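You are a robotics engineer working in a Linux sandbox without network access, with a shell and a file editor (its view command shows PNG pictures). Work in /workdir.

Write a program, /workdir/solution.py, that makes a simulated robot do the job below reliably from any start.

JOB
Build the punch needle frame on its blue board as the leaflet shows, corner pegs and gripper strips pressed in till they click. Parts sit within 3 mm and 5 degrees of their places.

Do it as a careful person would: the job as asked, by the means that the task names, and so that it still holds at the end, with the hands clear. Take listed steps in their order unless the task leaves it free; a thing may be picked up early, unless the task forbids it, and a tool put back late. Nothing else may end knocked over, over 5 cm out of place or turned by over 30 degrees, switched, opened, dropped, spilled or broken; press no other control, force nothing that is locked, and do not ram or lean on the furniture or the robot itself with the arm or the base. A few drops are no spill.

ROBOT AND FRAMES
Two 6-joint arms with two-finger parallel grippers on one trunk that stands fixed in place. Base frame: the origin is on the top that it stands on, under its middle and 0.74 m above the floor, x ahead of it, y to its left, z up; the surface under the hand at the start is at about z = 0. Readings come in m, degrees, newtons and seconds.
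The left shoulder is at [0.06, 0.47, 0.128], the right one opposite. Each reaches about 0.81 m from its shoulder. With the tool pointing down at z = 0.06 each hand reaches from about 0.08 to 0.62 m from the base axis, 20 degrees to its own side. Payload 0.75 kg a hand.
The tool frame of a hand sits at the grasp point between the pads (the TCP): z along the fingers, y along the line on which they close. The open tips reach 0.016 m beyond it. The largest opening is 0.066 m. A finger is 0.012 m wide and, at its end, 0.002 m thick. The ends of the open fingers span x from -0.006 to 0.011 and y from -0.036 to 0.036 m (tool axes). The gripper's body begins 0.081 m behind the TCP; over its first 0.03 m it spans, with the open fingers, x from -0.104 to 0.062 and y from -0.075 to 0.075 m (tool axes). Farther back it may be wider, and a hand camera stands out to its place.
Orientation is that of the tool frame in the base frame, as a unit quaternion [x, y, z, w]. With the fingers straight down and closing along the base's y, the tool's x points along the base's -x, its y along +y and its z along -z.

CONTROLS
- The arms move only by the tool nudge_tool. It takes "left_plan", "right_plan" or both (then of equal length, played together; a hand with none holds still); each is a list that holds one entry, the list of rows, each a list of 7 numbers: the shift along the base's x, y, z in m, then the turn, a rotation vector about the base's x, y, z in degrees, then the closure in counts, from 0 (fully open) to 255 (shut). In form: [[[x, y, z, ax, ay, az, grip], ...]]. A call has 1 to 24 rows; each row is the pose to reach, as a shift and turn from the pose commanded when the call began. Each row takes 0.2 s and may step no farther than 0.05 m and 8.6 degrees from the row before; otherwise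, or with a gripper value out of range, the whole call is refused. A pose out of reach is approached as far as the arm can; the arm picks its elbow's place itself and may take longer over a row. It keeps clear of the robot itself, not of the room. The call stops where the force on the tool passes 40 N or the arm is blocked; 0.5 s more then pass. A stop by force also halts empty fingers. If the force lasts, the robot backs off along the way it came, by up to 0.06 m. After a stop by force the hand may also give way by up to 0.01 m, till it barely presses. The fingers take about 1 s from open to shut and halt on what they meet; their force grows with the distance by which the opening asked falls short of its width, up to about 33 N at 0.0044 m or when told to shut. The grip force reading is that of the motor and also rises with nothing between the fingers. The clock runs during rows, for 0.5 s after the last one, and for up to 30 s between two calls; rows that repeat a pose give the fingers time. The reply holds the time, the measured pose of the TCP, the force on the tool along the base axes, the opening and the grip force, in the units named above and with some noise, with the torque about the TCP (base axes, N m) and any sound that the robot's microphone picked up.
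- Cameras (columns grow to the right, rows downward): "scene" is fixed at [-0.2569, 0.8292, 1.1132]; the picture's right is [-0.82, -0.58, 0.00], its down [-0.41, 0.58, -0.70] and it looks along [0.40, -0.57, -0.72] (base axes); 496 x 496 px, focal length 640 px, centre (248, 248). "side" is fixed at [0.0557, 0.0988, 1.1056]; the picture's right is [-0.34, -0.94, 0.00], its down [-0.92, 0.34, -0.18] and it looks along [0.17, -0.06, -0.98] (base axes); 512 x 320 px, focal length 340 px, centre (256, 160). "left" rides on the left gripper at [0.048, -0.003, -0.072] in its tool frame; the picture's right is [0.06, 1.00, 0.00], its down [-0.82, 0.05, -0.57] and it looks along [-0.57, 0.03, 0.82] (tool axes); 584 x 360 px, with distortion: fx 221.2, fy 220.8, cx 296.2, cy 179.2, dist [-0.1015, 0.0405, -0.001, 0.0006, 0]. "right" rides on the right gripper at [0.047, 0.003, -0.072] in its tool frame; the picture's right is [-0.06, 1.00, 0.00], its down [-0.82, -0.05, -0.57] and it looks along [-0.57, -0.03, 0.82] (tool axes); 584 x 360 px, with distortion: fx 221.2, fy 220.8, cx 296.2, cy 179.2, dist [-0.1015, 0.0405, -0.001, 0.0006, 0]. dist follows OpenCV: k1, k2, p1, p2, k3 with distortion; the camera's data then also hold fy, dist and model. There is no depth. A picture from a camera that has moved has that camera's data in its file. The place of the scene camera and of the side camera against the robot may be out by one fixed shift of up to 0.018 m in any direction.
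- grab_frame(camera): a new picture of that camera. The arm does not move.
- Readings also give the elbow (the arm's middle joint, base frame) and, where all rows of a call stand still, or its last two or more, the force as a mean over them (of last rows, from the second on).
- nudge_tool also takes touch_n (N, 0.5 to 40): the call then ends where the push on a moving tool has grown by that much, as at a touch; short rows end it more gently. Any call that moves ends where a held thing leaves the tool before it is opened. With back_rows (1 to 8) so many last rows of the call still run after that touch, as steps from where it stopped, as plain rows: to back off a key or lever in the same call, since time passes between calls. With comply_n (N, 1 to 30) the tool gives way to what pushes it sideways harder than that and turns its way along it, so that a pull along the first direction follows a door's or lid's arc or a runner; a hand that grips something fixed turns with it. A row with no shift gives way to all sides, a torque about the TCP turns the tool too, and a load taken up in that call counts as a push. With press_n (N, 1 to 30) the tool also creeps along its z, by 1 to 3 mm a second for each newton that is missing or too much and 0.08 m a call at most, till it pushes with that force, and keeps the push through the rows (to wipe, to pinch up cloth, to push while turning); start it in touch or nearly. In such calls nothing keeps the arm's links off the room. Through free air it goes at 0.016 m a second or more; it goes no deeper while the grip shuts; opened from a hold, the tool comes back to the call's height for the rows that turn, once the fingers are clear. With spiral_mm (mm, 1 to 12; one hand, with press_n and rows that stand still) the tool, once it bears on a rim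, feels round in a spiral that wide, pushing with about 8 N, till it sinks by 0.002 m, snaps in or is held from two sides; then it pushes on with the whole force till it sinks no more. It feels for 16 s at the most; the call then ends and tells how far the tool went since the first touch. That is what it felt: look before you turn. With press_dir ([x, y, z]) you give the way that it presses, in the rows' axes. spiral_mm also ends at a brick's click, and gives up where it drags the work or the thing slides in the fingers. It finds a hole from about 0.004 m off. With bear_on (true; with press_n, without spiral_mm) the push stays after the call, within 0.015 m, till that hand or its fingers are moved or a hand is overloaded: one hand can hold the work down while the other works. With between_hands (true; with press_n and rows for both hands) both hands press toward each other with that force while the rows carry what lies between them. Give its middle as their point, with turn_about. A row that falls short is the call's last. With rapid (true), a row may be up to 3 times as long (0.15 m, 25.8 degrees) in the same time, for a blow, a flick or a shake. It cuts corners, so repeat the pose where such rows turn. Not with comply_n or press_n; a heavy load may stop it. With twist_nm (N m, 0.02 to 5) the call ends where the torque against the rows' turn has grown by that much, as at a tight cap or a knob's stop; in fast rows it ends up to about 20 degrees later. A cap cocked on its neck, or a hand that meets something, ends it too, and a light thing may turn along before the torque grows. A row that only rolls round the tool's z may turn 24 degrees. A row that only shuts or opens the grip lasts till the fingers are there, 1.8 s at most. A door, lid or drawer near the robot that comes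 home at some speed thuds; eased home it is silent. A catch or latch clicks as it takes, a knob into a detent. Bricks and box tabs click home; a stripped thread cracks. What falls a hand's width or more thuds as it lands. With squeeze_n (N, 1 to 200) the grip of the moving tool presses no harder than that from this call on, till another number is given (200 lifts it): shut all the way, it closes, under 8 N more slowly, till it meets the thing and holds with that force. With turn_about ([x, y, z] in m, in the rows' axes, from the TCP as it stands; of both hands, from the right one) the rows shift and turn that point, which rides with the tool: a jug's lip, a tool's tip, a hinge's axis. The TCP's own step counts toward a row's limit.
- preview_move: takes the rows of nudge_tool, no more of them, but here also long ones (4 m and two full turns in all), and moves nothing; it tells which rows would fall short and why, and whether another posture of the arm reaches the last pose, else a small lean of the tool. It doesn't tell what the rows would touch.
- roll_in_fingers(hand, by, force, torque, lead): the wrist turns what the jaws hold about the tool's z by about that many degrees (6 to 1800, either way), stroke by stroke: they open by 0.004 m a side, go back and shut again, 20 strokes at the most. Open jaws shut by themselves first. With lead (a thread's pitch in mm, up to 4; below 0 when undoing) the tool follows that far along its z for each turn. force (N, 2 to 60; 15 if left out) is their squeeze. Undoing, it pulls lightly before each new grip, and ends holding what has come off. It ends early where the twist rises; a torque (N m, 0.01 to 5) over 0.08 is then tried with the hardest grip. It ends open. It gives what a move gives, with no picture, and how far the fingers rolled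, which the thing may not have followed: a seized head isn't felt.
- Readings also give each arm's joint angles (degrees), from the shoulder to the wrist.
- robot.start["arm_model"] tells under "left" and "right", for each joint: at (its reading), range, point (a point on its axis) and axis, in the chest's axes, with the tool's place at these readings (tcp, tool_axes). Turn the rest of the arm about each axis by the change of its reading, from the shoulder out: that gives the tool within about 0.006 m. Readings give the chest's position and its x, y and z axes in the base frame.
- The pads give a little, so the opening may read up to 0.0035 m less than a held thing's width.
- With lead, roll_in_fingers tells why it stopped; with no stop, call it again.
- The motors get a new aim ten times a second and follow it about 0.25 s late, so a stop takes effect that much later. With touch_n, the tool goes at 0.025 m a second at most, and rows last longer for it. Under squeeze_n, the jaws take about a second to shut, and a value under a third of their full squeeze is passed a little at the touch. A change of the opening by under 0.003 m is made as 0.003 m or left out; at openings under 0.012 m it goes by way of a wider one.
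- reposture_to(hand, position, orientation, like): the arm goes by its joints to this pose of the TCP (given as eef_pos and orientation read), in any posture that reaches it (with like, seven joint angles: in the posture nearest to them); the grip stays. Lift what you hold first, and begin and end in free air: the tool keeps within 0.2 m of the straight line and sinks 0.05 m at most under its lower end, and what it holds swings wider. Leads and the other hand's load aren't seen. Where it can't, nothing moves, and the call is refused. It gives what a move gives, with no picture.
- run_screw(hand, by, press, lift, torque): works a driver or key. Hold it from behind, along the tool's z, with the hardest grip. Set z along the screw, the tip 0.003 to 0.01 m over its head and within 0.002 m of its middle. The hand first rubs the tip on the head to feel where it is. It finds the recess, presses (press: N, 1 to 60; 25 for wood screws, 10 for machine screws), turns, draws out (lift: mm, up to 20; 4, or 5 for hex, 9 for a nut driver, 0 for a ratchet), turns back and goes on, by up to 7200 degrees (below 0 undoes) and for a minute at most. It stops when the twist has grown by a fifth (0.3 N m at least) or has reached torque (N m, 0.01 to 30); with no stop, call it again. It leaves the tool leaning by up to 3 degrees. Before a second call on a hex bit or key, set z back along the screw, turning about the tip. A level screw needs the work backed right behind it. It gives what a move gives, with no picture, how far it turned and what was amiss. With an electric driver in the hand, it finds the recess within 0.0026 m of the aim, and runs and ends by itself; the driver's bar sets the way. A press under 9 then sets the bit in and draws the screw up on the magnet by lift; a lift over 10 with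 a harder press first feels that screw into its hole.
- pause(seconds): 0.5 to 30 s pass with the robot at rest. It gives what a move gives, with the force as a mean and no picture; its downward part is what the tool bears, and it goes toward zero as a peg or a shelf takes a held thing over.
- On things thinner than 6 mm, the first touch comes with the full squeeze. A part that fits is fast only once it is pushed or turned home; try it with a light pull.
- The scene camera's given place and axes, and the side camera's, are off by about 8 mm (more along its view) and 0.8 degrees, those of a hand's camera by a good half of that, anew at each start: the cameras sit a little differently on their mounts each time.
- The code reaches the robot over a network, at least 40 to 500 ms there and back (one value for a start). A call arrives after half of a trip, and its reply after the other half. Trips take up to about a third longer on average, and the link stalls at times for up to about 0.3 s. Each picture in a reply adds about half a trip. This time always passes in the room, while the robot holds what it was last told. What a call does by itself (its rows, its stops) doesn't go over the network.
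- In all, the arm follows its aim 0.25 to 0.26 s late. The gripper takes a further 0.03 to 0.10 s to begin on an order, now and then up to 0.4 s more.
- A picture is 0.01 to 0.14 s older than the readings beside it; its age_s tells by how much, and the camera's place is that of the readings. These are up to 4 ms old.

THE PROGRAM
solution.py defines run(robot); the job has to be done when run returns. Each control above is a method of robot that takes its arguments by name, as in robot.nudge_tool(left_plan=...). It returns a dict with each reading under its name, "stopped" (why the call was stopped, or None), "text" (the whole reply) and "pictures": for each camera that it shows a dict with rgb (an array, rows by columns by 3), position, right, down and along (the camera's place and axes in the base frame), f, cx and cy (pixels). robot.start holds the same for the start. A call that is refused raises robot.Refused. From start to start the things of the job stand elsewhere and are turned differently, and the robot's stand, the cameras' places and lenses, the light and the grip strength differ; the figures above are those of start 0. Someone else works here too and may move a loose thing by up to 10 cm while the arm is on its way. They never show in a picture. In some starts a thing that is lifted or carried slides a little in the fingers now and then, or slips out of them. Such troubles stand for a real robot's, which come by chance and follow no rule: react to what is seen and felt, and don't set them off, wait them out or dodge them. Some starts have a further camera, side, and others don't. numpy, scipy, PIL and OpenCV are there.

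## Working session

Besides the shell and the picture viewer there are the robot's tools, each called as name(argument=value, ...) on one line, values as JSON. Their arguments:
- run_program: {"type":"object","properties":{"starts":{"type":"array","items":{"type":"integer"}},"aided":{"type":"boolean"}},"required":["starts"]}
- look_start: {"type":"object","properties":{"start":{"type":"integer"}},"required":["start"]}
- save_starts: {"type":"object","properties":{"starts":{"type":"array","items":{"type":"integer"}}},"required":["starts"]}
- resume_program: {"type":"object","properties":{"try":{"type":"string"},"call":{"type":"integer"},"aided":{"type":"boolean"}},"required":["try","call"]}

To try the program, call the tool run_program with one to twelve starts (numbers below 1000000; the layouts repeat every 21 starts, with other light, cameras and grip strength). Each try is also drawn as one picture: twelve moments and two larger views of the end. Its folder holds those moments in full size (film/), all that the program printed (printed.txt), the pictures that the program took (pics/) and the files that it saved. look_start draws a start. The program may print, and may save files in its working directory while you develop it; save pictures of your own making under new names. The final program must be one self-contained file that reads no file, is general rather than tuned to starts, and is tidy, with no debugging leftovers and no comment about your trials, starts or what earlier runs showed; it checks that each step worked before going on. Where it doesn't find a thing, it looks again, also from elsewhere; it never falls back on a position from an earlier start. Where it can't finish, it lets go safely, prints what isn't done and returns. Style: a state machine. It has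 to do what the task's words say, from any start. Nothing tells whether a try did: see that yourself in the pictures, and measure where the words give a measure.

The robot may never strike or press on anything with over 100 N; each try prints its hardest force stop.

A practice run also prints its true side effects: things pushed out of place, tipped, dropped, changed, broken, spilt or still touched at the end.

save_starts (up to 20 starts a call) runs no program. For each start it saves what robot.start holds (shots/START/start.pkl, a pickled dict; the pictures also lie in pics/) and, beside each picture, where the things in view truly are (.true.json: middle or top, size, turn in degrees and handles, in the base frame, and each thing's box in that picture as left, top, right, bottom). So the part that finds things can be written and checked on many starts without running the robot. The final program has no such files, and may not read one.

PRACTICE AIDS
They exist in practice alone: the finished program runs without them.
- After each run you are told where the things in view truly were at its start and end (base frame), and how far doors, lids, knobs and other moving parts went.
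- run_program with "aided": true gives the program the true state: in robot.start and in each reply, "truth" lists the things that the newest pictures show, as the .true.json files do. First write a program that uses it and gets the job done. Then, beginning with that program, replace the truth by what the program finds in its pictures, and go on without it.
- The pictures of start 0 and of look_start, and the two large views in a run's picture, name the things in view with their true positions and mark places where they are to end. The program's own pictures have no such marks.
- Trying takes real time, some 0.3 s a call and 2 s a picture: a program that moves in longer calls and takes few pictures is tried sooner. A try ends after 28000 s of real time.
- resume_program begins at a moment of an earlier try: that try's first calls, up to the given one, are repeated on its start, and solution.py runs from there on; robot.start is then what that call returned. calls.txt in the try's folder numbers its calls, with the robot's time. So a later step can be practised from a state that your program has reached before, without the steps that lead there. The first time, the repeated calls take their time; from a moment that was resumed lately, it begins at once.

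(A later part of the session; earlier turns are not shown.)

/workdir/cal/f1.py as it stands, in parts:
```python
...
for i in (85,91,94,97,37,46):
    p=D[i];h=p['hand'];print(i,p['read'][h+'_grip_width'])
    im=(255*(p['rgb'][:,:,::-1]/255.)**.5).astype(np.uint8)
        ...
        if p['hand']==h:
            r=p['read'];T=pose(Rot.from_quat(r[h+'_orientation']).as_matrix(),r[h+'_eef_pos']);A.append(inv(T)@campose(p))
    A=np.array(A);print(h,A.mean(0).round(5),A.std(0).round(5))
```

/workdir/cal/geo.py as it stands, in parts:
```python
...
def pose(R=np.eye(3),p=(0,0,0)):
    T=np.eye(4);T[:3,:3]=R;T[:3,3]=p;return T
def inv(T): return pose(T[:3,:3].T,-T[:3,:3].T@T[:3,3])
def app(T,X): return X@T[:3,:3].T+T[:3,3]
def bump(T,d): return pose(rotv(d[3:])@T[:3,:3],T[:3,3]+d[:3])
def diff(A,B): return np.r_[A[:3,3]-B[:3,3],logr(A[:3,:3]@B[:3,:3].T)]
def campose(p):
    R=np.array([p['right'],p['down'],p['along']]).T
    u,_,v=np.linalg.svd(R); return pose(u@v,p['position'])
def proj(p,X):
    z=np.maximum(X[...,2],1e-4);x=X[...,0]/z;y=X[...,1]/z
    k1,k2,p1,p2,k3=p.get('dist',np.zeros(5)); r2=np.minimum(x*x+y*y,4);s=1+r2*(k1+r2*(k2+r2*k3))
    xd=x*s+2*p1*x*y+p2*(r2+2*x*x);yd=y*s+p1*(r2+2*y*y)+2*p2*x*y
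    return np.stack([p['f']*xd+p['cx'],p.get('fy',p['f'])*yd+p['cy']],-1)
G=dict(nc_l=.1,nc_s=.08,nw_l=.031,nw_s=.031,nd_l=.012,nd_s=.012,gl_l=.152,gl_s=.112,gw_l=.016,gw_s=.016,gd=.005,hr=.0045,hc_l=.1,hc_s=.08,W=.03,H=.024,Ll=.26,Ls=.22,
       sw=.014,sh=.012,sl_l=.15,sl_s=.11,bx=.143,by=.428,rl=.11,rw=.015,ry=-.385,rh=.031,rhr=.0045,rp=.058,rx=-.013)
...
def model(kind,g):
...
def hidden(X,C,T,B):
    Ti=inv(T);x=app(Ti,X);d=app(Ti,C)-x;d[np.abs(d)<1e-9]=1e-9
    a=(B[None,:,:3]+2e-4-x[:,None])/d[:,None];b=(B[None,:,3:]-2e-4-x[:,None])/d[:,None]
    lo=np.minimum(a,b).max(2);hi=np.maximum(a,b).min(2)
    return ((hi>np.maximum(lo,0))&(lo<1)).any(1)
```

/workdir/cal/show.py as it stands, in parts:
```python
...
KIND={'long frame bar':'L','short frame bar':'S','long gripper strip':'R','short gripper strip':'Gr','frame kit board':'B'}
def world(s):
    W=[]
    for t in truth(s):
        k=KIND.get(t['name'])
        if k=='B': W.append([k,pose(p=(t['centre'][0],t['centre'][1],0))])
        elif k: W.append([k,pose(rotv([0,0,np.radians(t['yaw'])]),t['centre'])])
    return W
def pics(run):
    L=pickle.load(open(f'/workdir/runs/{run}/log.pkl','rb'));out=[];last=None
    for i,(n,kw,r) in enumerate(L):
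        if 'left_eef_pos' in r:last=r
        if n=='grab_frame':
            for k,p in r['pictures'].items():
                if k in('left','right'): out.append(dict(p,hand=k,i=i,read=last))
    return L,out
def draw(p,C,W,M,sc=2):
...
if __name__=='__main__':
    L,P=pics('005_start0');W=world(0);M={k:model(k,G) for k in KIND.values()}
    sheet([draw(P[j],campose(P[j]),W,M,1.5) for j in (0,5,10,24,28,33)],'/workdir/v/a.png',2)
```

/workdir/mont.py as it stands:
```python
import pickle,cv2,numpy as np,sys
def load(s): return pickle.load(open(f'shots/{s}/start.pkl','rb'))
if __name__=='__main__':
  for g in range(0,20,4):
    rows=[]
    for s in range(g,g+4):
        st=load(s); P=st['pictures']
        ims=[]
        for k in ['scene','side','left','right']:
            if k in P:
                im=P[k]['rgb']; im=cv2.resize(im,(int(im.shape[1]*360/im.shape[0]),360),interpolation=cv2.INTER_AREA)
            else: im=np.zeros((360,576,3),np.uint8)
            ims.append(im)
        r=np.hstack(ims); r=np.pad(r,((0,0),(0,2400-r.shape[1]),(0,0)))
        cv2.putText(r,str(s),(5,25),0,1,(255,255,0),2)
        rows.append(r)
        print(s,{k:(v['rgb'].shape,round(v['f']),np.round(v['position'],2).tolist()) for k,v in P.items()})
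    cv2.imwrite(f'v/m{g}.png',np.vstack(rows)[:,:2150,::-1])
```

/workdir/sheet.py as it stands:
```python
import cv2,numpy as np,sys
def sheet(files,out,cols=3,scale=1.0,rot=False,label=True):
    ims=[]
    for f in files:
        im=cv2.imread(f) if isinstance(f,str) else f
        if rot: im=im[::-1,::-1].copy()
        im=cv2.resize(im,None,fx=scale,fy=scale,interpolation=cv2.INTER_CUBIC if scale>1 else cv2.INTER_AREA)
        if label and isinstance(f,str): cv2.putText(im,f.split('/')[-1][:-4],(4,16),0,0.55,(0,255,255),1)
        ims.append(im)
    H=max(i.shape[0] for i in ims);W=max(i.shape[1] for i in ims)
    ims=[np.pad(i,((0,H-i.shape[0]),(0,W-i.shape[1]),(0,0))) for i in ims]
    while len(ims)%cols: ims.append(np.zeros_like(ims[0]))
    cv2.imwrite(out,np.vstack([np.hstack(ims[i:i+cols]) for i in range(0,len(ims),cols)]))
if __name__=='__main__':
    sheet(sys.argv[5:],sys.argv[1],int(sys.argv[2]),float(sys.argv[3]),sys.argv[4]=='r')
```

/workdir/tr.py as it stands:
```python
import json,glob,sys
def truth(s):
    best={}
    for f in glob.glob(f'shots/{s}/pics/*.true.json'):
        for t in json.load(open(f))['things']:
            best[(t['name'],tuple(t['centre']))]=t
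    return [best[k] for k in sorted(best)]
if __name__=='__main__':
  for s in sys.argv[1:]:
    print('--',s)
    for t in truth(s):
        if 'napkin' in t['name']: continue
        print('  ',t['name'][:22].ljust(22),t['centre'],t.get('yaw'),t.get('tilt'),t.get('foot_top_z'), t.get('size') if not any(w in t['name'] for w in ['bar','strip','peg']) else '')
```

View /workdir/v/a.png

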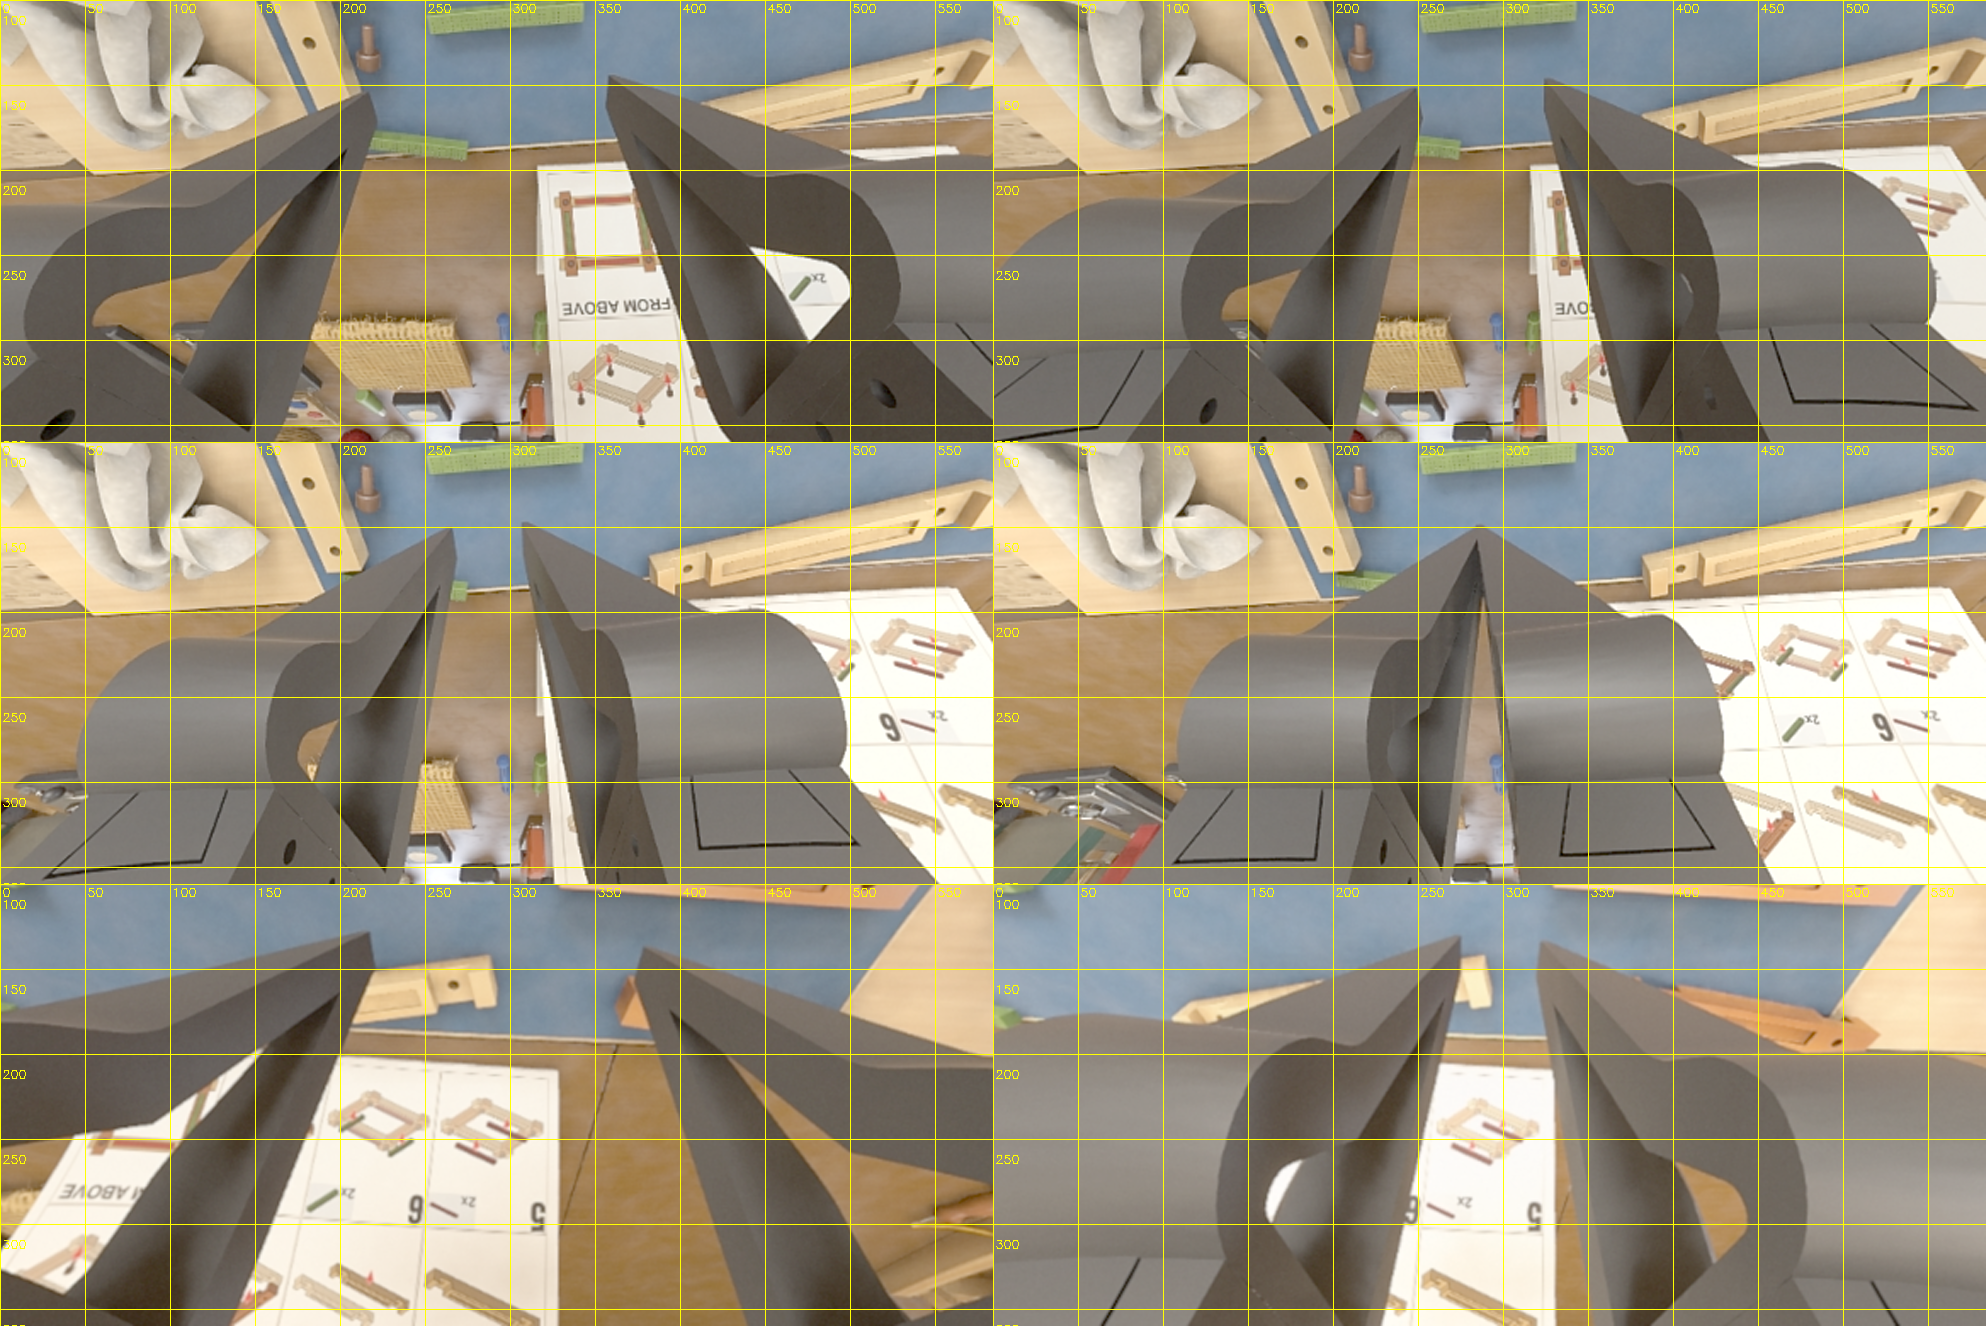

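```bash
cd /workdir; cat > cal/f2.py <<'E'
from show import *
from scipy.optimize import least_squares
from mont import load
import os; os.chdir('/workdir')
def mount(h):
    s=1 if h=='left' else -1
    R=np.array([[.06*s,-.8169,-.5737],[.9982,.0491*s,.0344*s],[0,-.5747,.8184]]);u,_,v=np.linalg.svd(R)
    return pose(u@v,[.0475,-.003*s,-.0715])
sets=[]
for s in range(24):
    st=load(s)
    for h in('left','right'):
        if s==0:
            T=pose(Rot.from_quat(st[h+'_orientation']).as_matrix(),st[h+'_eef_pos']);print((inv(T)@campose(st['pictures'][h])).round(4))
        sets.append((h,[(st['pictures'][h],st[h+'_grip_width'])]))
for run in('005_start0','005_start21'):
    L,P=pics(run);D={p['i']:p for p in P}
    for h,I in(('left',(3,5,7,40,43,46)),('right',(55,57,59,88,91,94))): sets.append((h,[(D[i],D[i]['read'][h+'_grip_width']) for i in I]))
f0=np.array([.005,-.005,.016,0.,-.25,.08,.001,.45,.6,.016])
def lines(f,w):
    xa,xb,zb,y0,sx1,sy1,t0,sx2,sy2,za=f;y=w/2+y0;X=[];Dr=[];out=[]
    for s in(1,-1):
        A=np.array([xa,y,za]);B=np.array([xb,y,zb]);m=np.array([1,s,1])
        for t in np.linspace(.2,.8,5): X.append((A+(B-A)*t)*m);Dr.append((B-A)*m)
        d=np.array([sx1,sy1,-1])
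        for t in np.linspace(.004,.055,20): X.append((B+d*t)*m);Dr.append(d*m)
        d=np.array([sx2,sy2,-1])
        for t in np.linspace(.002,.026,14): X.append((A+[0,t0,0]+d*t)*m);Dr.append(-d*m)
    return np.array(X),np.array(Dr),np.repeat([1,-1],39)
def img(p,M,X,Dr,sg):
    Mi=inv(M);u=proj(p,app(Mi,X));t=proj(p,app(Mi,X+Dr*1e-4))-u;t/=np.linalg.norm(t,axis=1)[:,None]
    return u,np.stack([-t[:,1],t[:,0]],1)*sg[:,None]
def prof(F,u,n,R):
    s=np.arange(-R,R+.01,.5,dtype=np.float32);q=(u[:,None]+n[:,None]*s[None,:,None]).astype(np.float32)
    return s,cv2.remap(F,q[...,0],q[...,1],cv2.INTER_LINEAR,borderMode=cv2.BORDER_REPLICATE)
def feat(p): return cv2.GaussianBlur(np.sqrt(p['rgb'].max(2).astype(np.float32)+5),(0,0),.7)
def meas(p,M,f,w,R):
    u,n=img(p,M,*lines(f,w));s,v=prof(p['F'],u,n,R);g=v[:,2:]-v[:,:-2];s=s[1:-1]
    g=g*np.clip((10-v[:,:-2])/2,0.05,1) if R>4 else g
    k=np.clip(g.argmax(1),1,len(s)-2);i=np.arange(len(u));a,b,c=g[i,k-1],g[i,k],g[i,k+1]
    o=s[k]+.5*np.clip(.5*(a-c)/np.minimum(a-2*b+c,-1e-6),-1,1)
    return u+n*o[:,None],n,(b>.35)&(u[:,1]<350)&(u[:,0]>5)&(u[:,0]<578)
E=np.zeros((len(sets),6));f=f0.copy()
for h,S in sets:
    for p,w in S:p['F']=feat(p)
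SG=np.array([.004]*3+[.008]*3)
def res(e,f,h,S,Q):
    M=bump(mount(h),e);return np.concatenate([(((img(p,M,*lines(f,w))[0]-q)*n).sum(1))*ok for (p,w),(q,n,ok) in zip(S,Q)])
for it,R in enumerate([35,30,25,20,15,10,8,5,4,3,3,3]):
    Q=[[meas(p,bump(mount(h),E[j]),f,w,R) for p,w in S] for j,(h,S) in enumerate(sets)]
    for _ in range(4):
        n=len(sets)*6+len(f);A=np.zeros((n,n));b=np.zeros(n);rr=[]
        for j,(h,S) in enumerate(sets):
            r=res(E[j],f,h,S,Q[j]);J=[(res(E[j]+d*1e-6,f,h,S,Q[j])-r)/1e-6 for d in np.eye(6)]+[(res(E[j],f+d*1e-6,h,S,Q[j])-r)/1e-6 for d in np.eye(len(f))]
            J=np.array(J).T;c=max(.3,R/8);w=1/(1+(r/c)**2)/c**2/4;ix=np.r_[j*6+np.arange(6),len(sets)*6+np.arange(len(f))]
            A[np.ix_(ix,ix)]+=J.T@(J*w[:,None]);b[ix]-=J.T@(w*r);rr.append(np.median(abs(r[r!=0])))
        pr=np.r_[np.tile(SG,len(sets)),[.003,.003,.003,.002,.3,.3,.002,.3,.3,.003]];A+=np.diag(pr**-2);b-=np.r_[E.ravel(),f-f0]/pr**2
        d=np.linalg.solve(A,b);E+=d[:-len(f)].reshape(-1,6);f+=d[-len(f):]
    print(R,np.median(rr).round(2),np.max(rr).round(2),f.round(4))
print('sd f',np.sqrt(np.diag(np.linalg.inv(A)))[-len(f):].round(4))
print('mean',E.mean(0).round(4),'sd',E.std(0).round(4)); print((E[[0,1,42,43,48,49,50,51]]*1000).round(1)); print(np.round(rr,2))
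print((np.sqrt(np.diag(np.linalg.inv(A)))[:-len(f)].reshape(-1,6)[[0,48]]*1000).round(2))
pickle.dump((f,E),open('cal/finger.pkl','wb'))
ims=[]
for j in (0,1,2,3,4,5,48,49,51):
    h,S=sets[j];p,w=S[-1];im=p['rgb'][:,:,::-1].copy()
    for u in img(p,bump(mount(h),E[j]),*lines(f,w))[0]: cv2.circle(im,(int(u[0]+.5),int(u[1]+.5)),1,(0,255,0),-1)
    ims.append(im)
sheet(ims,'v/a.png',3)
E
cd cal; time python3 f2.py
```

```text
[[ 6.020e-02 -8.181e-01 -5.720e-01  4.660e-02]
 [ 9.982e-01  4.890e-02  3.510e-02 -2.600e-03]
 [-8.000e-04 -5.731e-01  8.195e-01 -7.120e-02]
 [ 0.000e+00  0.000e+00  0.000e+00  1.000e+00]]
[[-5.810e-02 -8.175e-01 -5.730e-01  4.710e-02]
 [ 9.983e-01 -4.810e-02 -3.270e-02  3.300e-03]
 [-8.000e-04 -5.739e-01  8.189e-01 -7.110e-02]
 [ 0.000e+00  0.000e+00  0.000e+00  1.000e+00]]
35 0.72 23.96 [ 0.0081 -0.0016  0.013   0.     -0.3945  0.1194  0.0014  0.1288  0.6743
  0.0164]
30 0.59 24.45 [ 7.300e-03 -1.300e-03  1.620e-02  2.000e-04 -3.729e-01  1.060e-01
  2.400e-03  1.527e-01  5.906e-01  1.680e-02]
25 0.57 9.4 [ 7.300e-03 -1.300e-03  1.620e-02  2.000e-04 -3.739e-01  1.075e-01
  2.500e-03  1.682e-01  5.372e-01  1.670e-02]
20 0.46 1.37 [ 7.300e-03 -1.300e-03  1.610e-02  2.000e-04 -3.723e-01  1.068e-01
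  2.800e-03  1.792e-01  5.141e-01  1.650e-02]
15 0.37 9.79 [ 7.200e-03 -1.400e-03  1.590e-02  2.000e-04 -3.721e-01  1.068e-01
  3.400e-03  1.923e-01  4.865e-01  1.610e-02]
10 0.29 0.91 [ 7.400e-03 -1.400e-03  1.570e-02  1.000e-04 -3.706e-01  1.061e-01
  3.400e-03  2.159e-01  4.199e-01  1.570e-02]
8 0.25 0.84 [ 7.500e-03 -1.400e-03  1.560e-02  1.000e-04 -3.699e-01  1.058e-01
  3.300e-03  2.178e-01  4.068e-01  1.560e-02]
5 0.19 0.7 [ 7.900e-03 -1.300e-03  1.550e-02  1.000e-04 -3.701e-01  1.058e-01
  2.600e-03  2.067e-01  4.278e-01  1.550e-02]
4 0.15 0.5 [ 8.300e-03 -1.400e-03  1.550e-02 -1.000e-04 -3.693e-01  1.045e-01
  2.100e-03  2.003e-01  4.379e-01  1.530e-02]
3 0.13 0.39 [ 8.400e-03 -1.400e-03  1.540e-02 -1.000e-04 -3.693e-01  1.046e-01
  2.100e-03  1.995e-01  4.384e-01  1.530e-02]
3 0.12 0.36 [ 8.400e-03 -1.400e-03  1.540e-02 -1.000e-04 -3.694e-01  1.045e-01
  2.000e-03  1.985e-01  4.410e-01  1.530e-02]
3 0.13 0.42 [ 8.400e-03 -1.400e-03  1.540e-02 -1.000e-04 -3.697e-01  1.047e-01
  2.000e-03  1.985e-01  4.417e-01  1.530e-02]
sd f [0.0006 0.0006 0.0006 0.0001 0.0043 0.002  0.0004 0.0063 0.0202 0.0006]
mean [-0.0002 -0.0002  0.     -0.0012 -0.0001  0.0013] sd [0.0045 0.0026 0.0045 0.0036 0.0034 0.0047]
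[[-3.8  0.1  3.3  1.7 -2.9  1.4]
 [ 6.8  4.6 -4.6 -2.9  4.   7.9]
 [-4.1  0.6  3.7 -2.4  1.5  0.6]
 [-5.  -0.5 -0.1  0.9  0.9  8. ]
 [-3.1  0.4  7.   3.5 -0.2  4.1]
 [ 6.7  5.1 -4.7 -1.3  5.4 12.5]
 [-4.1  1.1  3.   1.6  3.3  3.7]
 [-5.1 -0.  -0.3  3.4  2.1 11.8]]
[0.16 0.13 0.14 0.13 0.08 0.1  0.07 0.17 0.08 0.12 0.08 0.11 0.09 0.12
 0.1  0.15 0.11 0.18 0.13 0.1  0.12 0.09 0.16 0.09 0.12 0.1  0.1  0.17
 0.14 0.1  0.14 0.42 0.08 0.07 0.2  0.17 0.11 0.13 0.15 0.07 0.18 0.08
 0.15 0.19 0.13 0.16 0.06 0.13 0.34 0.12 0.19 0.16]
[[0.59 0.36 0.62 3.14 4.07 2.49]
 [0.56 0.23 0.63 1.7  2.84 2.35]]
real	0m23.318s
user	0m23.352s
sys	0m0.220s
```

View /workdir/v/a.png

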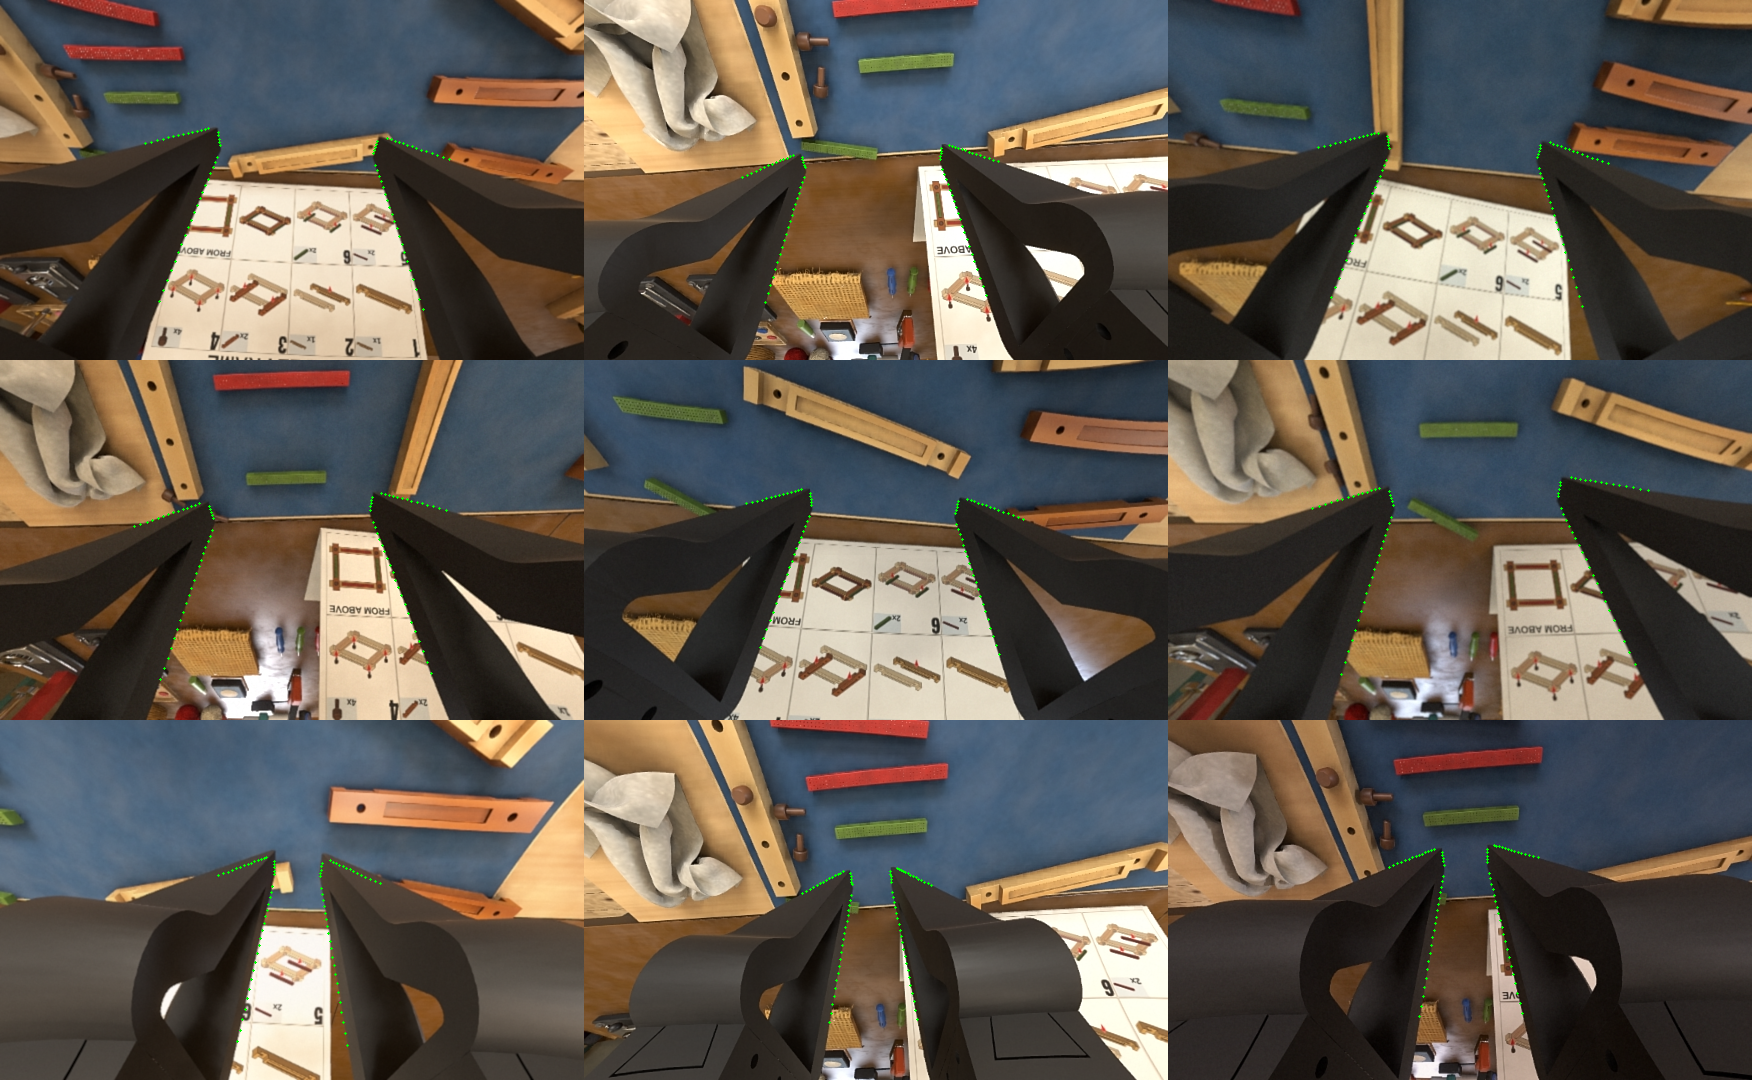

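```bash
cd /workdir/cal; sed -i 's/^    Q=\[\[meas/    if it==5: E[48:52]=E[[0,1,42,43]]\n    Q=[[meas/' f2.py; python3 f2.py | tail -24 | head -13; cat > b1.py <<'E'
from show import *
import scipy.sparse as sp
f,E=pickle.load(open('/workdir/cal/finger.pkl','rb'))
def mount(h):
    s=1 if h=='left' else -1
    R=np.array([[.06*s,-.8169,-.5737],[.9982,.0491*s,.0344*s],[0,-.5747,.8184]]);u,_,v=np.linalg.svd(R)
    return pose(u@v,[.0475,-.003*s,-.0715])
def fmask(p,M,w):
    xa,xb,zb,y0,sx1,sy1,t0,sx2,sy2,za=f;y=w/2;m=np.zeros(p['rgb'].shape[:2],np.uint8)
    A=np.array([xa,y,za]);B=np.array([xb,y,zb]);O=A+[0,t0,0];O2=O+np.array([sx2,sy2,-1])*.036
    for s in(1,-1):
        V=np.array([B+np.array([sx1,sy1,-1])*.085,B,A,O,O2,O2+[0,.12,0]])*[1,s,1]
        X=np.concatenate([np.linspace(a,b,8) for a,b in zip(V,V[1:])]);u=proj(p,app(inv(M),X))
        u=np.vstack([u,[u[-1,0],900],[u[0,0],900]]);cv2.fillPoly(m,[u.round().astype(np.int32)],1)
    return m
def prof(F,u,n,R):
    s=np.arange(-R,R+.01,.5,dtype=np.float32);q=(u[:,None]+n[:,None]*s[None,:,None]).astype(np.float32)
    return s,cv2.remap(F,q[...,0],q[...,1],cv2.INTER_CUBIC,borderMode=cv2.BORDER_REPLICATE)
def visible(p,C,W,M,R):
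    out=[];Ci=inv(C)
    for j,(k,T) in enumerate(W):
        m=M[k];X=app(T,m['X']);Xc=app(Ci,X);u=proj(p,Xc)
        v=(Xc[:,2]>.02)&(Xc[:,2]<.5)&(u[:,0]>4)&(u[:,0]<579)&(u[:,1]>4)&(u[:,1]<355)&(np.hypot(Xc[:,0],Xc[:,1])<1.9*Xc[:,2])
        i=np.nonzero(v)[0];i=i[p['dist_f'][u[i,1].astype(int),u[i,0].astype(int)]>min(R,5)+1]
        for k2,T2 in W:
            if len(i): i=i[~hidden(X[i],C[:3,3],T2,M[k2]['B'])]
        if not len(i):continue
        c=app(inv(T),C[:3,3])-m['X'][i];c/=np.linalg.norm(c,axis=1)[:,None];a=(c*m['N1'][i]).sum(1);b=(c*m['N2'][i]).sum(1)
        keep=np.maximum(a,b)>0
        sil=((a*b<0)&(m['tag'][i]=='body'))|(m['tag'][i]=='felt')
        t=proj(p,app(Ci@T,m['X'][i]+m['D'][i]*1e-4))-u[i];t/=np.linalg.norm(t,axis=1)[:,None];n=np.stack([-t[:,1],t[:,0]],1)
        o=m['N1'][i]+m['N2'][i]
        if k=='B': o=np.where((m['tag'][i]=='felt')[:,None],-m['X'][i]*[1,1,0]*(1-abs(m['D'][i])),o)
        n*=np.sign(((proj(p,app(Ci@T,m['X'][i]+o*1e-4))-u[i])*n).sum(1)+1e-12)[:,None]
        graze=np.minimum(abs(a),abs(b))
        out.append(dict(j=j,i=i[keep],u=u[i][keep],n=n[keep],sil=sil[keep],tag=m['tag'][i][keep],graze=graze[keep]))
    return out
def measure(p,C,W,M,R):
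    out=visible(p,C,W,M,R)
    for o in out:
        if not len(o['i']): o['ok']=np.zeros(0,bool);o['q']=o['u'];continue
        if R>3:
            s,v=prof(p['blue'],o['u'],o['n'],R);g=(v[:,2:]-v[:,:-2]);th=.03;g=g*(1-.4*abs(s[1:-1])/R);ok=o['sil'].copy()
        else:
            s,v=prof(p['F'],o['u'],o['n'],R);g=np.linalg.norm(v[:,2:]-v[:,:-2],axis=2);th=10;ok=(o['tag']!='floor')&(o['sil']|(o['graze']>.12))
        s=s[1:-1];k0=g.argmax(1);k=np.clip(k0,1,len(s)-2);i=np.arange(len(k));a,b,c=g[i,k-1],g[i,k],g[i,k+1]
        off=s[k]+.5*np.clip(.5*(a-c)/np.minimum(a-2*b+c,-1e-6),-1,1)
        o['q']=o['u']+o['n']*off[:,None];o['ok']=ok&(b>th)&(k0==k)
    return out
def resid(p,C,W,M,Q):
    Ci=inv(C);return np.concatenate([np.zeros(0)]+[((proj(p,app(Ci@W[o['j']][1],M[W[o['j']][0]]['X'][o['i'][o['ok']]]))-o['q'][o['ok']])*o['n'][o['ok']]).sum(1) for o in Q])
def prep(p,Mh):
    rgb=p['rgb'].astype(np.float32);p['F']=cv2.GaussianBlur(rgb,(0,0),.6);g=cv2.GaussianBlur(rgb,(0,0),1.)
    p['blue']=np.clip((g[...,2]-g[...,0])/(g.sum(2)+20),-.12,.12)
    p['fm']=fmask(p,Mh,p['read'][p['hand']+'_grip_width']);p['dist_f']=cv2.distanceTransform(1-p['fm'],cv2.DIST_L2,3)
if __name__=='__main__':
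    P=[]
    for r,run in enumerate(('005_start0','005_start21')):
        for p in pics(run)[1]:
            if p['read'][p['hand']+'_grip_width']<.06: continue
            e=E[48+2*r+(p['hand']=='right')];p['M']=bump(mount(p['hand']),e);p['run']=r
            p['T0']=campose(p)@inv(mount(p['hand']));p['C0']=p['T0']@p['M'];p['C']=p['C0'].copy();prep(p,p['M']);P.append(p)
    W=world(0);g=dict(G);M={k:model(k,g) for k in KIND.values()}
    for p in P:
        for R in(24,20,16,12,9,6,4,4):
            Q=measure(p,p['C'],W,M,R)
            for _ in range(3):
                r=resid(p,p['C'],W,M,Q);J=np.array([(resid(p,bump(p['C'],d*1e-6),W,M,Q)-r)/1e-6 for d in np.eye(6)]).T;c=R/4;w=1/(1+(r/c)**2)/c**2/4
                pr=np.array([.01]*3+[.05]*3);d=np.linalg.solve(J.T@(J*w[:,None])+np.diag(pr**-2),-J.T@(w*r)-diff(p['C'],p['C0'])/pr**2);p['C']=bump(p['C'],d)
    keys=[k for k in g if k not in('Ll','Ls','gd','H')];W0=[T.copy() for k,T in W];cnt={k:len(M[k]['X']) for k in M}
    for it,R in enumerate((4,4,3,3,2.5,2.5,2,2)):
        QQ=[measure(p,p['C'],W,M,R) for p in P]
        for _ in range(2):
            n=6*len(P)+3*len(W)+len(keys);A=np.zeros((n,n));b=np.zeros(n);MM=[{k:model(k,{**g,key:g[key]+1e-7}) for k in M} for key in keys];rr=[]
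            for j,(p,Q) in enumerate(zip(P,QQ)):
                r=resid(p,p['C'],W,M,Q);J=[(resid(p,bump(p['C'],d*1e-6),W,M,Q)-r)/1e-6 for d in np.eye(6)]
                for a in range(len(W)):
                    for d in np.eye(6)[[0,1,5]]:
                        W2=list(W);W2[a]=[W[a][0],bump(W[a][1],d*1e-6)];J.append((resid(p,p['C'],W2,M,Q)-r)/1e-6)
                J+=[(resid(p,p['C'],W,M2,Q)-r)/1e-7 for M2 in MM]
                J=np.array(J).T;c=R/6;w=1/(1+(r/c)**2)/c**2/4;ix=np.r_[6*j+np.arange(6),np.arange(6*len(P),n)];A[np.ix_(ix,ix)]+=J.T@(J*w[:,None]);b[ix]-=J.T@(w*r);rr.append(np.median(abs(r)));p['n']=len(r)
            pr=np.r_[np.tile([.02]*3+[.1]*3,len(P)),np.concatenate([[.0004,.0004,.006] if k!='B' else [.0004,.0004,.0005] for k,T in W]),[.003]*len(keys)]
            x=np.r_[np.concatenate([diff(p['C'],p['C0']) for p in P]),np.concatenate([diff(T,T0)[[0,1,5]] for (k,T),T0 in zip(W,W0)]),[g[k]-G[k] for k in keys]]
            A+=np.diag(pr**-2);d=np.linalg.solve(A,b-x/pr**2)
            for j,p in enumerate(P):p['C']=bump(p['C'],d[6*j:6*j+6])
            for a in range(len(W)):
                e=d[6*len(P)+3*a:][:3];W[a][1]=bump(W[a][1],np.array([e[0],e[1],0,0,0,e[2]]))
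            g0=dict(g)
            for k,e in zip(keys,d[-len(keys):]):g[k]+=e
            M={k:model(k,g) for k in M}
            if any(len(M[k]['X'])!=cnt[k] for k in M): cnt={k:len(M[k]['X']) for k in M};break
        print(R,np.median(rr).round(3),np.max(rr).round(3))
    Cv=np.linalg.inv(A);sd=np.sqrt(np.diag(Cv))
    print({k:(round(g[k]*1e3,2),round(s*1e3,2)) for k,s in zip(keys,sd[-len(keys):])})
    for j,p in enumerate(P):
        p['T']=p['C']@inv(p['M']);d=diff(p['T'],p['T0']);p['cov']=Cv[6*j:6*j+6,6*j:6*j+6];p['med']=rr[j]
        print(p['run'],p['hand'][0],p['i'],p['n'],rr[j].round(2),p['T0'][:3,3].round(2),(d[:3]*1e3).round(1),np.degrees(d[3:]).round(2))
    pickle.dump(([{k:v for k,v in p.items() if k not in('F','blue','dist_f','fm')} for p in P],W,g),open('/workdir/cal/bundle.pkl','wb'))
    ims=[]
    for j in (0,5,7,24,28,30):
        p=P[j];im=draw(p,p['C'],W,M,1.5);cs,_=cv2.findContours(cv2.resize(p['fm'],None,fx=1.5,fy=1.5),0,1);cv2.drawContours(im,cs,-1,(0,0,255),1);ims.append(im)
    sheet(ims,'/workdir/v/a.png',2)
E
time python3 b1.py 2>&1 | sed 's/np.float64//g'
```

```text
4 0.14 0.42 [ 8.300e-03 -1.400e-03  1.550e-02 -1.000e-04 -3.655e-01  1.026e-01
  2.300e-03  2.021e-01  4.302e-01  1.540e-02]
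3 0.12 0.5 [ 8.500e-03 -1.400e-03  1.550e-02 -1.000e-04 -3.662e-01  1.030e-01
  1.800e-03  1.975e-01  4.428e-01  1.530e-02]
3 0.11 0.37 [ 8.400e-03 -1.400e-03  1.550e-02 -1.000e-04 -3.663e-01  1.031e-01
  2.100e-03  2.011e-01  4.314e-01  1.530e-02]
3 0.12 0.41 [ 8.400e-03 -1.400e-03  1.550e-02 -1.000e-04 -3.668e-01  1.033e-01
  2.000e-03  1.993e-01  4.381e-01  1.540e-02]
sd f [0.0006 0.0005 0.0006 0.     0.004  0.0019 0.0004 0.0061 0.0193 0.0006]
mean [-0.0002 -0.0002  0.     -0.0013 -0.0001  0.0013] sd [0.0045 0.0026 0.0044 0.0036 0.0035 0.0047]
[[-3.8  0.1  3.4  1.6 -2.9  1.7]
 [ 6.8  4.6 -4.5 -3.2  4.   7.7]
 [-4.1  0.6  3.7 -2.4  1.7  0.7]
numpy/_core/fromnumeric.py:3860: RuntimeWarning: Mean of empty slice.
  return _methods._mean(a, axis=axis, dtype=dtype,
numpy/_core/_methods.py:144: RuntimeWarning: invalid value encountered in scalar divide
  ret = ret.dtype.type(ret / rcount)
Traceback (most recent call last):
  File "/workdir/cal/b1.py", line 82, in <module>
    pr=np.r_[np.tile([.02]*3+[.1]*3,len(P)),np.concatenate([[.0004,.0004,.006] if k!='B' else [.0004,.0004,.0005] for k,T in W]),[.003]*len(keys)]
                                            ~~~~~~~~~~~~~~^^^^^^^^^^^^^^^^^^^^^^^^^^^^^^^^^^^^^^^^^^^^^^^^^^^^^^^^^^^^^^^^^^^^^^
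ValueError: need at least one array to concatenate
real	0m1.333s
user	0m1.303s
sys	0m0.232s
```

```bash
cd /workdir; sed -i "s#glob.glob(f'shots#glob.glob(f'/workdir/shots#" tr.py; sed -i "s#open(f'shots#open(f'/workdir/shots#" mont.py; cd cal; export OMP_NUM_THREADS=1; time python3 b1.py 2>&1 | sed 's/np.float64//g'
```

```text
4 0.485 1.08
4 0.224 0.675
3 0.935 1.543
3 0.185 0.309
2.5 0.168 0.304
2.5 0.165 0.306
2 0.154 0.292
2 0.153 0.29
{'nc_l': ((100.08), (0.04)), 'nc_s': ((80.08), (0.08)), 'nw_l': ((30.82), (0.05)), 'nw_s': ((30.6), (0.14)), 'nd_l': ((12.19), (0.04)), 'nd_s': ((12.4), (0.1)), 'gl_l': ((151.5), (0.12)), 'gl_s': ((111.28), (0.12)), 'gw_l': ((15.33), (0.03)), 'gw_s': ((15.63), (0.06)), 'hr': ((4.15), (0.02)), 'hc_l': ((100.15), (0.06)), 'hc_s': ((80.07), (0.05)), 'W': ((30.08), (0.02)), 'sw': ((13.69), (0.02)), 'sh': ((11.21), (0.05)), 'sl_l': ((150.2), (0.12)), 'sl_s': ((109.96), (0.11)), 'bx': ((140.77), (0.04)), 'by': ((426.24), (0.12)), 'rl': ((107.28), (0.08)), 'rw': ((15.09), (0.02)), 'ry': ((-385.53), (0.11)), 'rh': ((30.73), (0.05)), 'rhr': ((4.65), (0.04)), 'rp': ((58.12), (0.06)), 'rx': ((-12.9), (0.07))}
0 l 3 757 0.14 [0.3  0.2  0.25] [-1.7 -5.3 -3.8] [-1.52 -2.11 -0.85]
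0 l 5 745 0.16 [0.25 0.3  0.26] [-1.2 -4.6 -4. ] [-1.19 -2.25 -1.09]
0 l 7 738 0.12 [0.25 0.05 0.22] [-3.9 -7.7 -3.2] [-2.09 -1.84 -0.64]
0 l 9 307 0.13 [0.35 0.1  0.13] [-2.  -6.5 -0.6] [-1.29 -2.12 -2.21]
0 l 11 400 0.15 [0.35 0.3  0.16] [-0.9 -3.   0.2] [-0.43 -2.5  -2.32]
0 l 13 324 0.16 [0.33 0.35 0.09] [-0.8 -1.5 -2.5] [-0.48 -2.4  -2.15]
0 l 15 313 0.22 [0.28 0.26 0.07] [-2.2 -2.5 -4.8] [-1.17 -2.24 -1.6 ]
0 l 17 453 0.21 [0.31 0.33 0.06] [-0.8 -3.2 -0.4] [-0.32 -2.11 -2.56]
0 l 19 236 0.15 [0.31 0.27 0.06] [-2.  -5.5 -2.4] [-1.05 -0.53 -2.96]
0 l 21 232 0.13 [0.22 0.3  0.07] [-2.7 -6.5 -1.4] [-1.07 -0.52 -2.96]
0 l 23 579 0.2 [0.3  0.1  0.12] [-2.3 -6.7 -0.5] [-1.17 -1.72 -2.35]
0 l 25 141 0.16 [0.4  0.1  0.07] [  1.6 -12.6  -3.1] [-1.27  0.8  -2.36]
0 l 27 302 0.12 [0.25 0.25 0.14] [-0.9 -4.8 -0.2] [-0.91 -2.14 -2.28]
0 l 29 221 0.13 [0.22 0.27 0.07] [-3.  -7.2  1.6] [-0.84 -1.4  -2.9 ]
0 l 31 613 0.16 [0.3 0.2 0.2] [-1.3 -6.2 -1.4] [-1.05 -1.11 -2.45]
0 l 33 635 0.17 [0.3  0.25 0.13] [-1.2 -5.1 -0.3] [-0.93 -2.34 -2.41]
0 l 35 461 0.16 [0.36 0.33 0.11] [-0.2 -1.7 -0.7] [ 0.29 -2.82 -2.05]
0 l 37 481 0.16 [0.3  0.2  0.19] [-1.6 -5.4 -0.4] [-1.12 -2.29 -2.19]
0 l 52 475 0.15 [0.3  0.2  0.19] [-1.9 -5.8 -0.1] [-1.13 -2.32 -2.22]
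0 r 55 600 0.11 [ 0.3  -0.2   0.25] [-2.4  4.7 -3.9] [ 0.11 -1.92 -1.04]
0 r 57 391 0.12 [ 0.22 -0.3   0.25] [-2.2  2.9 -3.5] [-0.1  -2.13 -0.86]
0 r 59 633 0.12 [ 0.25 -0.05  0.22] [-5.2  6.9 -4.2] [ 0.59 -1.68 -1.27]
0 r 61 375 0.13 [ 0.35 -0.1   0.14] [-3.   5.8 -1.1] [ 0.89 -1.98 -0.24]
0 r 63 347 0.09 [ 0.33 -0.28  0.14] [-0.8  3.   0.1] [ 0.43 -2.14  0.01]
0 r 65 394 0.13 [ 0.32 -0.28  0.08] [-1.5  0.9 -4. ] [-0.36 -2.07 -0.25]
0 r 67 277 0.21 [ 0.3  -0.2   0.05] [-2.1  3.5 -1.9] [ 0.52 -1.94 -0.11]
0 r 69 241 0.16 [ 0.33 -0.27  0.07] [-0.8  3.6 -0.4] [ 0.62 -2.2   0.21]
0 r 71 330 0.14 [ 0.3  -0.2   0.11] [-1.9  4.5 -0.9] [ 0.72 -1.98 -0.01]
0 r 73 567 0.19 [ 0.31 -0.22  0.08] [-2.1  3.8 -0.7] [ 0.61 -1.99  0.11]
0 r 75 329 0.18 [ 0.31 -0.15  0.12] [-3.1  5.  -2.4] [ 0.96 -1.94  0.27]
0 r 77 703 0.15 [0.35 0.   0.12] [-4.6  5.5 -1.5] [ 0.9  -1.92 -0.29]
0 r 79 171 0.07 [ 0.2  -0.2   0.12] [-3.6  5.4 -1. ] [ 1.   -2.    0.02]
0 r 81 139 0.12 [ 0.17 -0.19  0.06] [-6.4  6.8 -1.4] [ 1.33 -1.72  0.56]
0 r 83 759 0.13 [ 0.25 -0.2   0.14] [-3.1  4.6 -0.8] [ 0.88 -1.98  0.02]
0 r 85 522 0.11 [ 0.3 -0.2  0.2] [-2.1  5.   0.1] [ 0.9  -1.95 -0.23]
0 r 100 522 0.12 [ 0.3  -0.2   0.21] [-2.5  4.9 -0.2] [ 0.89 -2.02 -0.25]
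1 l 3 735 0.27 [0.3  0.2  0.25] [-0.9 -5.6 -3.5] [-1.42 -2.19 -0.84]
1 l 5 713 0.25 [0.25 0.3  0.25] [ 0.5 -4.1 -3.9] [-1.05 -2.23 -1.12]
1 l 7 686 0.23 [0.25 0.05 0.22] [-2.4 -7.6 -3. ] [-1.99 -1.88 -0.63]
1 l 9 306 0.23 [0.35 0.1  0.14] [-0.7 -6.5 -0.5] [-1.23 -2.27 -2.14]
1 l 11 369 0.23 [0.35 0.3  0.16] [-0.1 -3.3  0.1] [-0.33 -2.78 -2.22]
1 l 13 294 0.26 [0.33 0.35 0.09] [ 0.5 -1.3 -2.5] [-0.38 -2.49 -2.03]
1 l 15 287 0.2 [0.28 0.26 0.07] [-0.8 -2.1 -4.8] [-1.13 -2.23 -1.52]
1 l 17 420 0.25 [0.31 0.33 0.07] [ 0.4 -3.1 -0.2] [-0.43 -2.15 -2.48]
1 l 19 206 0.21 [0.31 0.27 0.06] [-0.3 -5.4 -2.3] [-1.13 -0.57 -2.9 ]
1 l 21 202 0.17 [0.22 0.3  0.07] [-1.5 -6.2 -1.1] [-1.29 -0.54 -2.93]
1 l 23 550 0.29 [0.3  0.1  0.12] [-0.7 -6.7 -0.1] [-1.3  -1.7  -2.21]
1 l 25 133 0.15 [0.4  0.1  0.07] [  3.2 -14.   -3.1] [-1.03  0.87 -2.17]
1 l 27 267 0.17 [0.25 0.25 0.14] [ 1.3 -4.7 -0.1] [-1.09 -1.68 -2.12]
1 l 29 198 0.17 [0.22 0.27 0.07] [-1.8 -7.1  1.9] [-0.85 -1.38 -2.83]
1 l 31 557 0.21 [0.3 0.2 0.2] [-0.1 -6.4 -1.4] [-1.13 -1.15 -2.4 ]
1 l 33 575 0.23 [0.3  0.25 0.14] [ 0.2 -4.9 -0. ] [-0.82 -2.3  -2.28]
1 l 35 412 0.23 [0.36 0.33 0.11] [ 1.2 -1.6 -0.5] [ 0.4  -2.75 -1.94]
1 l 37 449 0.24 [0.3 0.2 0.2] [-0.7 -5.8 -0.4] [-0.99 -2.47 -2.08]
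1 l 52 448 0.24 [0.3 0.2 0.2] [-0.9 -5.6 -0.2] [-0.98 -2.47 -2.1 ]
1 r 55 544 0.11 [ 0.3  -0.2   0.25] [-1.7  5.8 -3.9] [ 0.07 -1.93 -1.  ]
1 r 57 433 0.12 [ 0.22 -0.3   0.25] [-1.6  3.8 -3.9] [-0.09 -2.13 -0.83]
1 r 59 586 0.13 [ 0.25 -0.05  0.22] [-4.5  7.5 -4.5] [ 0.6  -1.7  -1.25]
1 r 61 239 0.14 [ 0.35 -0.1   0.14] [-2.4  6.9 -1.3] [ 0.91 -2.   -0.15]
1 r 63 284 0.1 [ 0.33 -0.28  0.14] [-0.   3.9 -0.1] [ 0.5  -2.03  0.  ]
1 r 65 356 0.11 [ 0.32 -0.28  0.08] [-0.7  2.  -4.3] [-0.33 -2.05 -0.26]
1 r 67 206 0.19 [ 0.3  -0.2   0.05] [-1.1  4.8 -2.6] [ 0.46 -2.14 -0.08]
1 r 69 215 0.18 [ 0.33 -0.27  0.07] [-0.3  4.6 -0.6] [ 0.55 -2.2   0.24]
1 r 71 238 0.12 [ 0.3  -0.2   0.11] [-1.3  5.6 -0.8] [ 0.87 -1.89 -0.02]
1 r 73 610 0.2 [ 0.31 -0.22  0.07] [-1.3  4.8 -1.1] [ 0.62 -1.95  0.14]
1 r 75 279 0.15 [ 0.31 -0.15  0.12] [-2.5  6.2 -2.7] [ 0.99 -1.88  0.23]
1 r 77 702 0.15 [ 0.35 -0.    0.12] [-3.5  6.8 -1.9] [ 0.92 -1.85 -0.28]
1 r 79 155 0.11 [ 0.2  -0.2   0.12] [-2.8  6.7 -1.4] [ 0.9  -2.03  0.04]
1 r 81 72 0.06 [ 0.17 -0.19  0.06] [-4.7  8.3 -1.6] [ 1.54 -0.61  0.55]
1 r 83 742 0.14 [ 0.25 -0.2   0.14] [-2.4  5.7 -1.1] [ 0.88 -1.91  0.01]
1 r 85 333 0.09 [ 0.3  -0.2   0.21] [-1.5  6.4 -0.1] [ 0.85 -1.99 -0.16]
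1 r 100 328 0.1 [ 0.3  -0.2   0.21] [-1.5  6.4 -0.3] [ 0.88 -1.98 -0.16]
real	0m23.050s
user	0m22.633s
sys	0m0.416s
```

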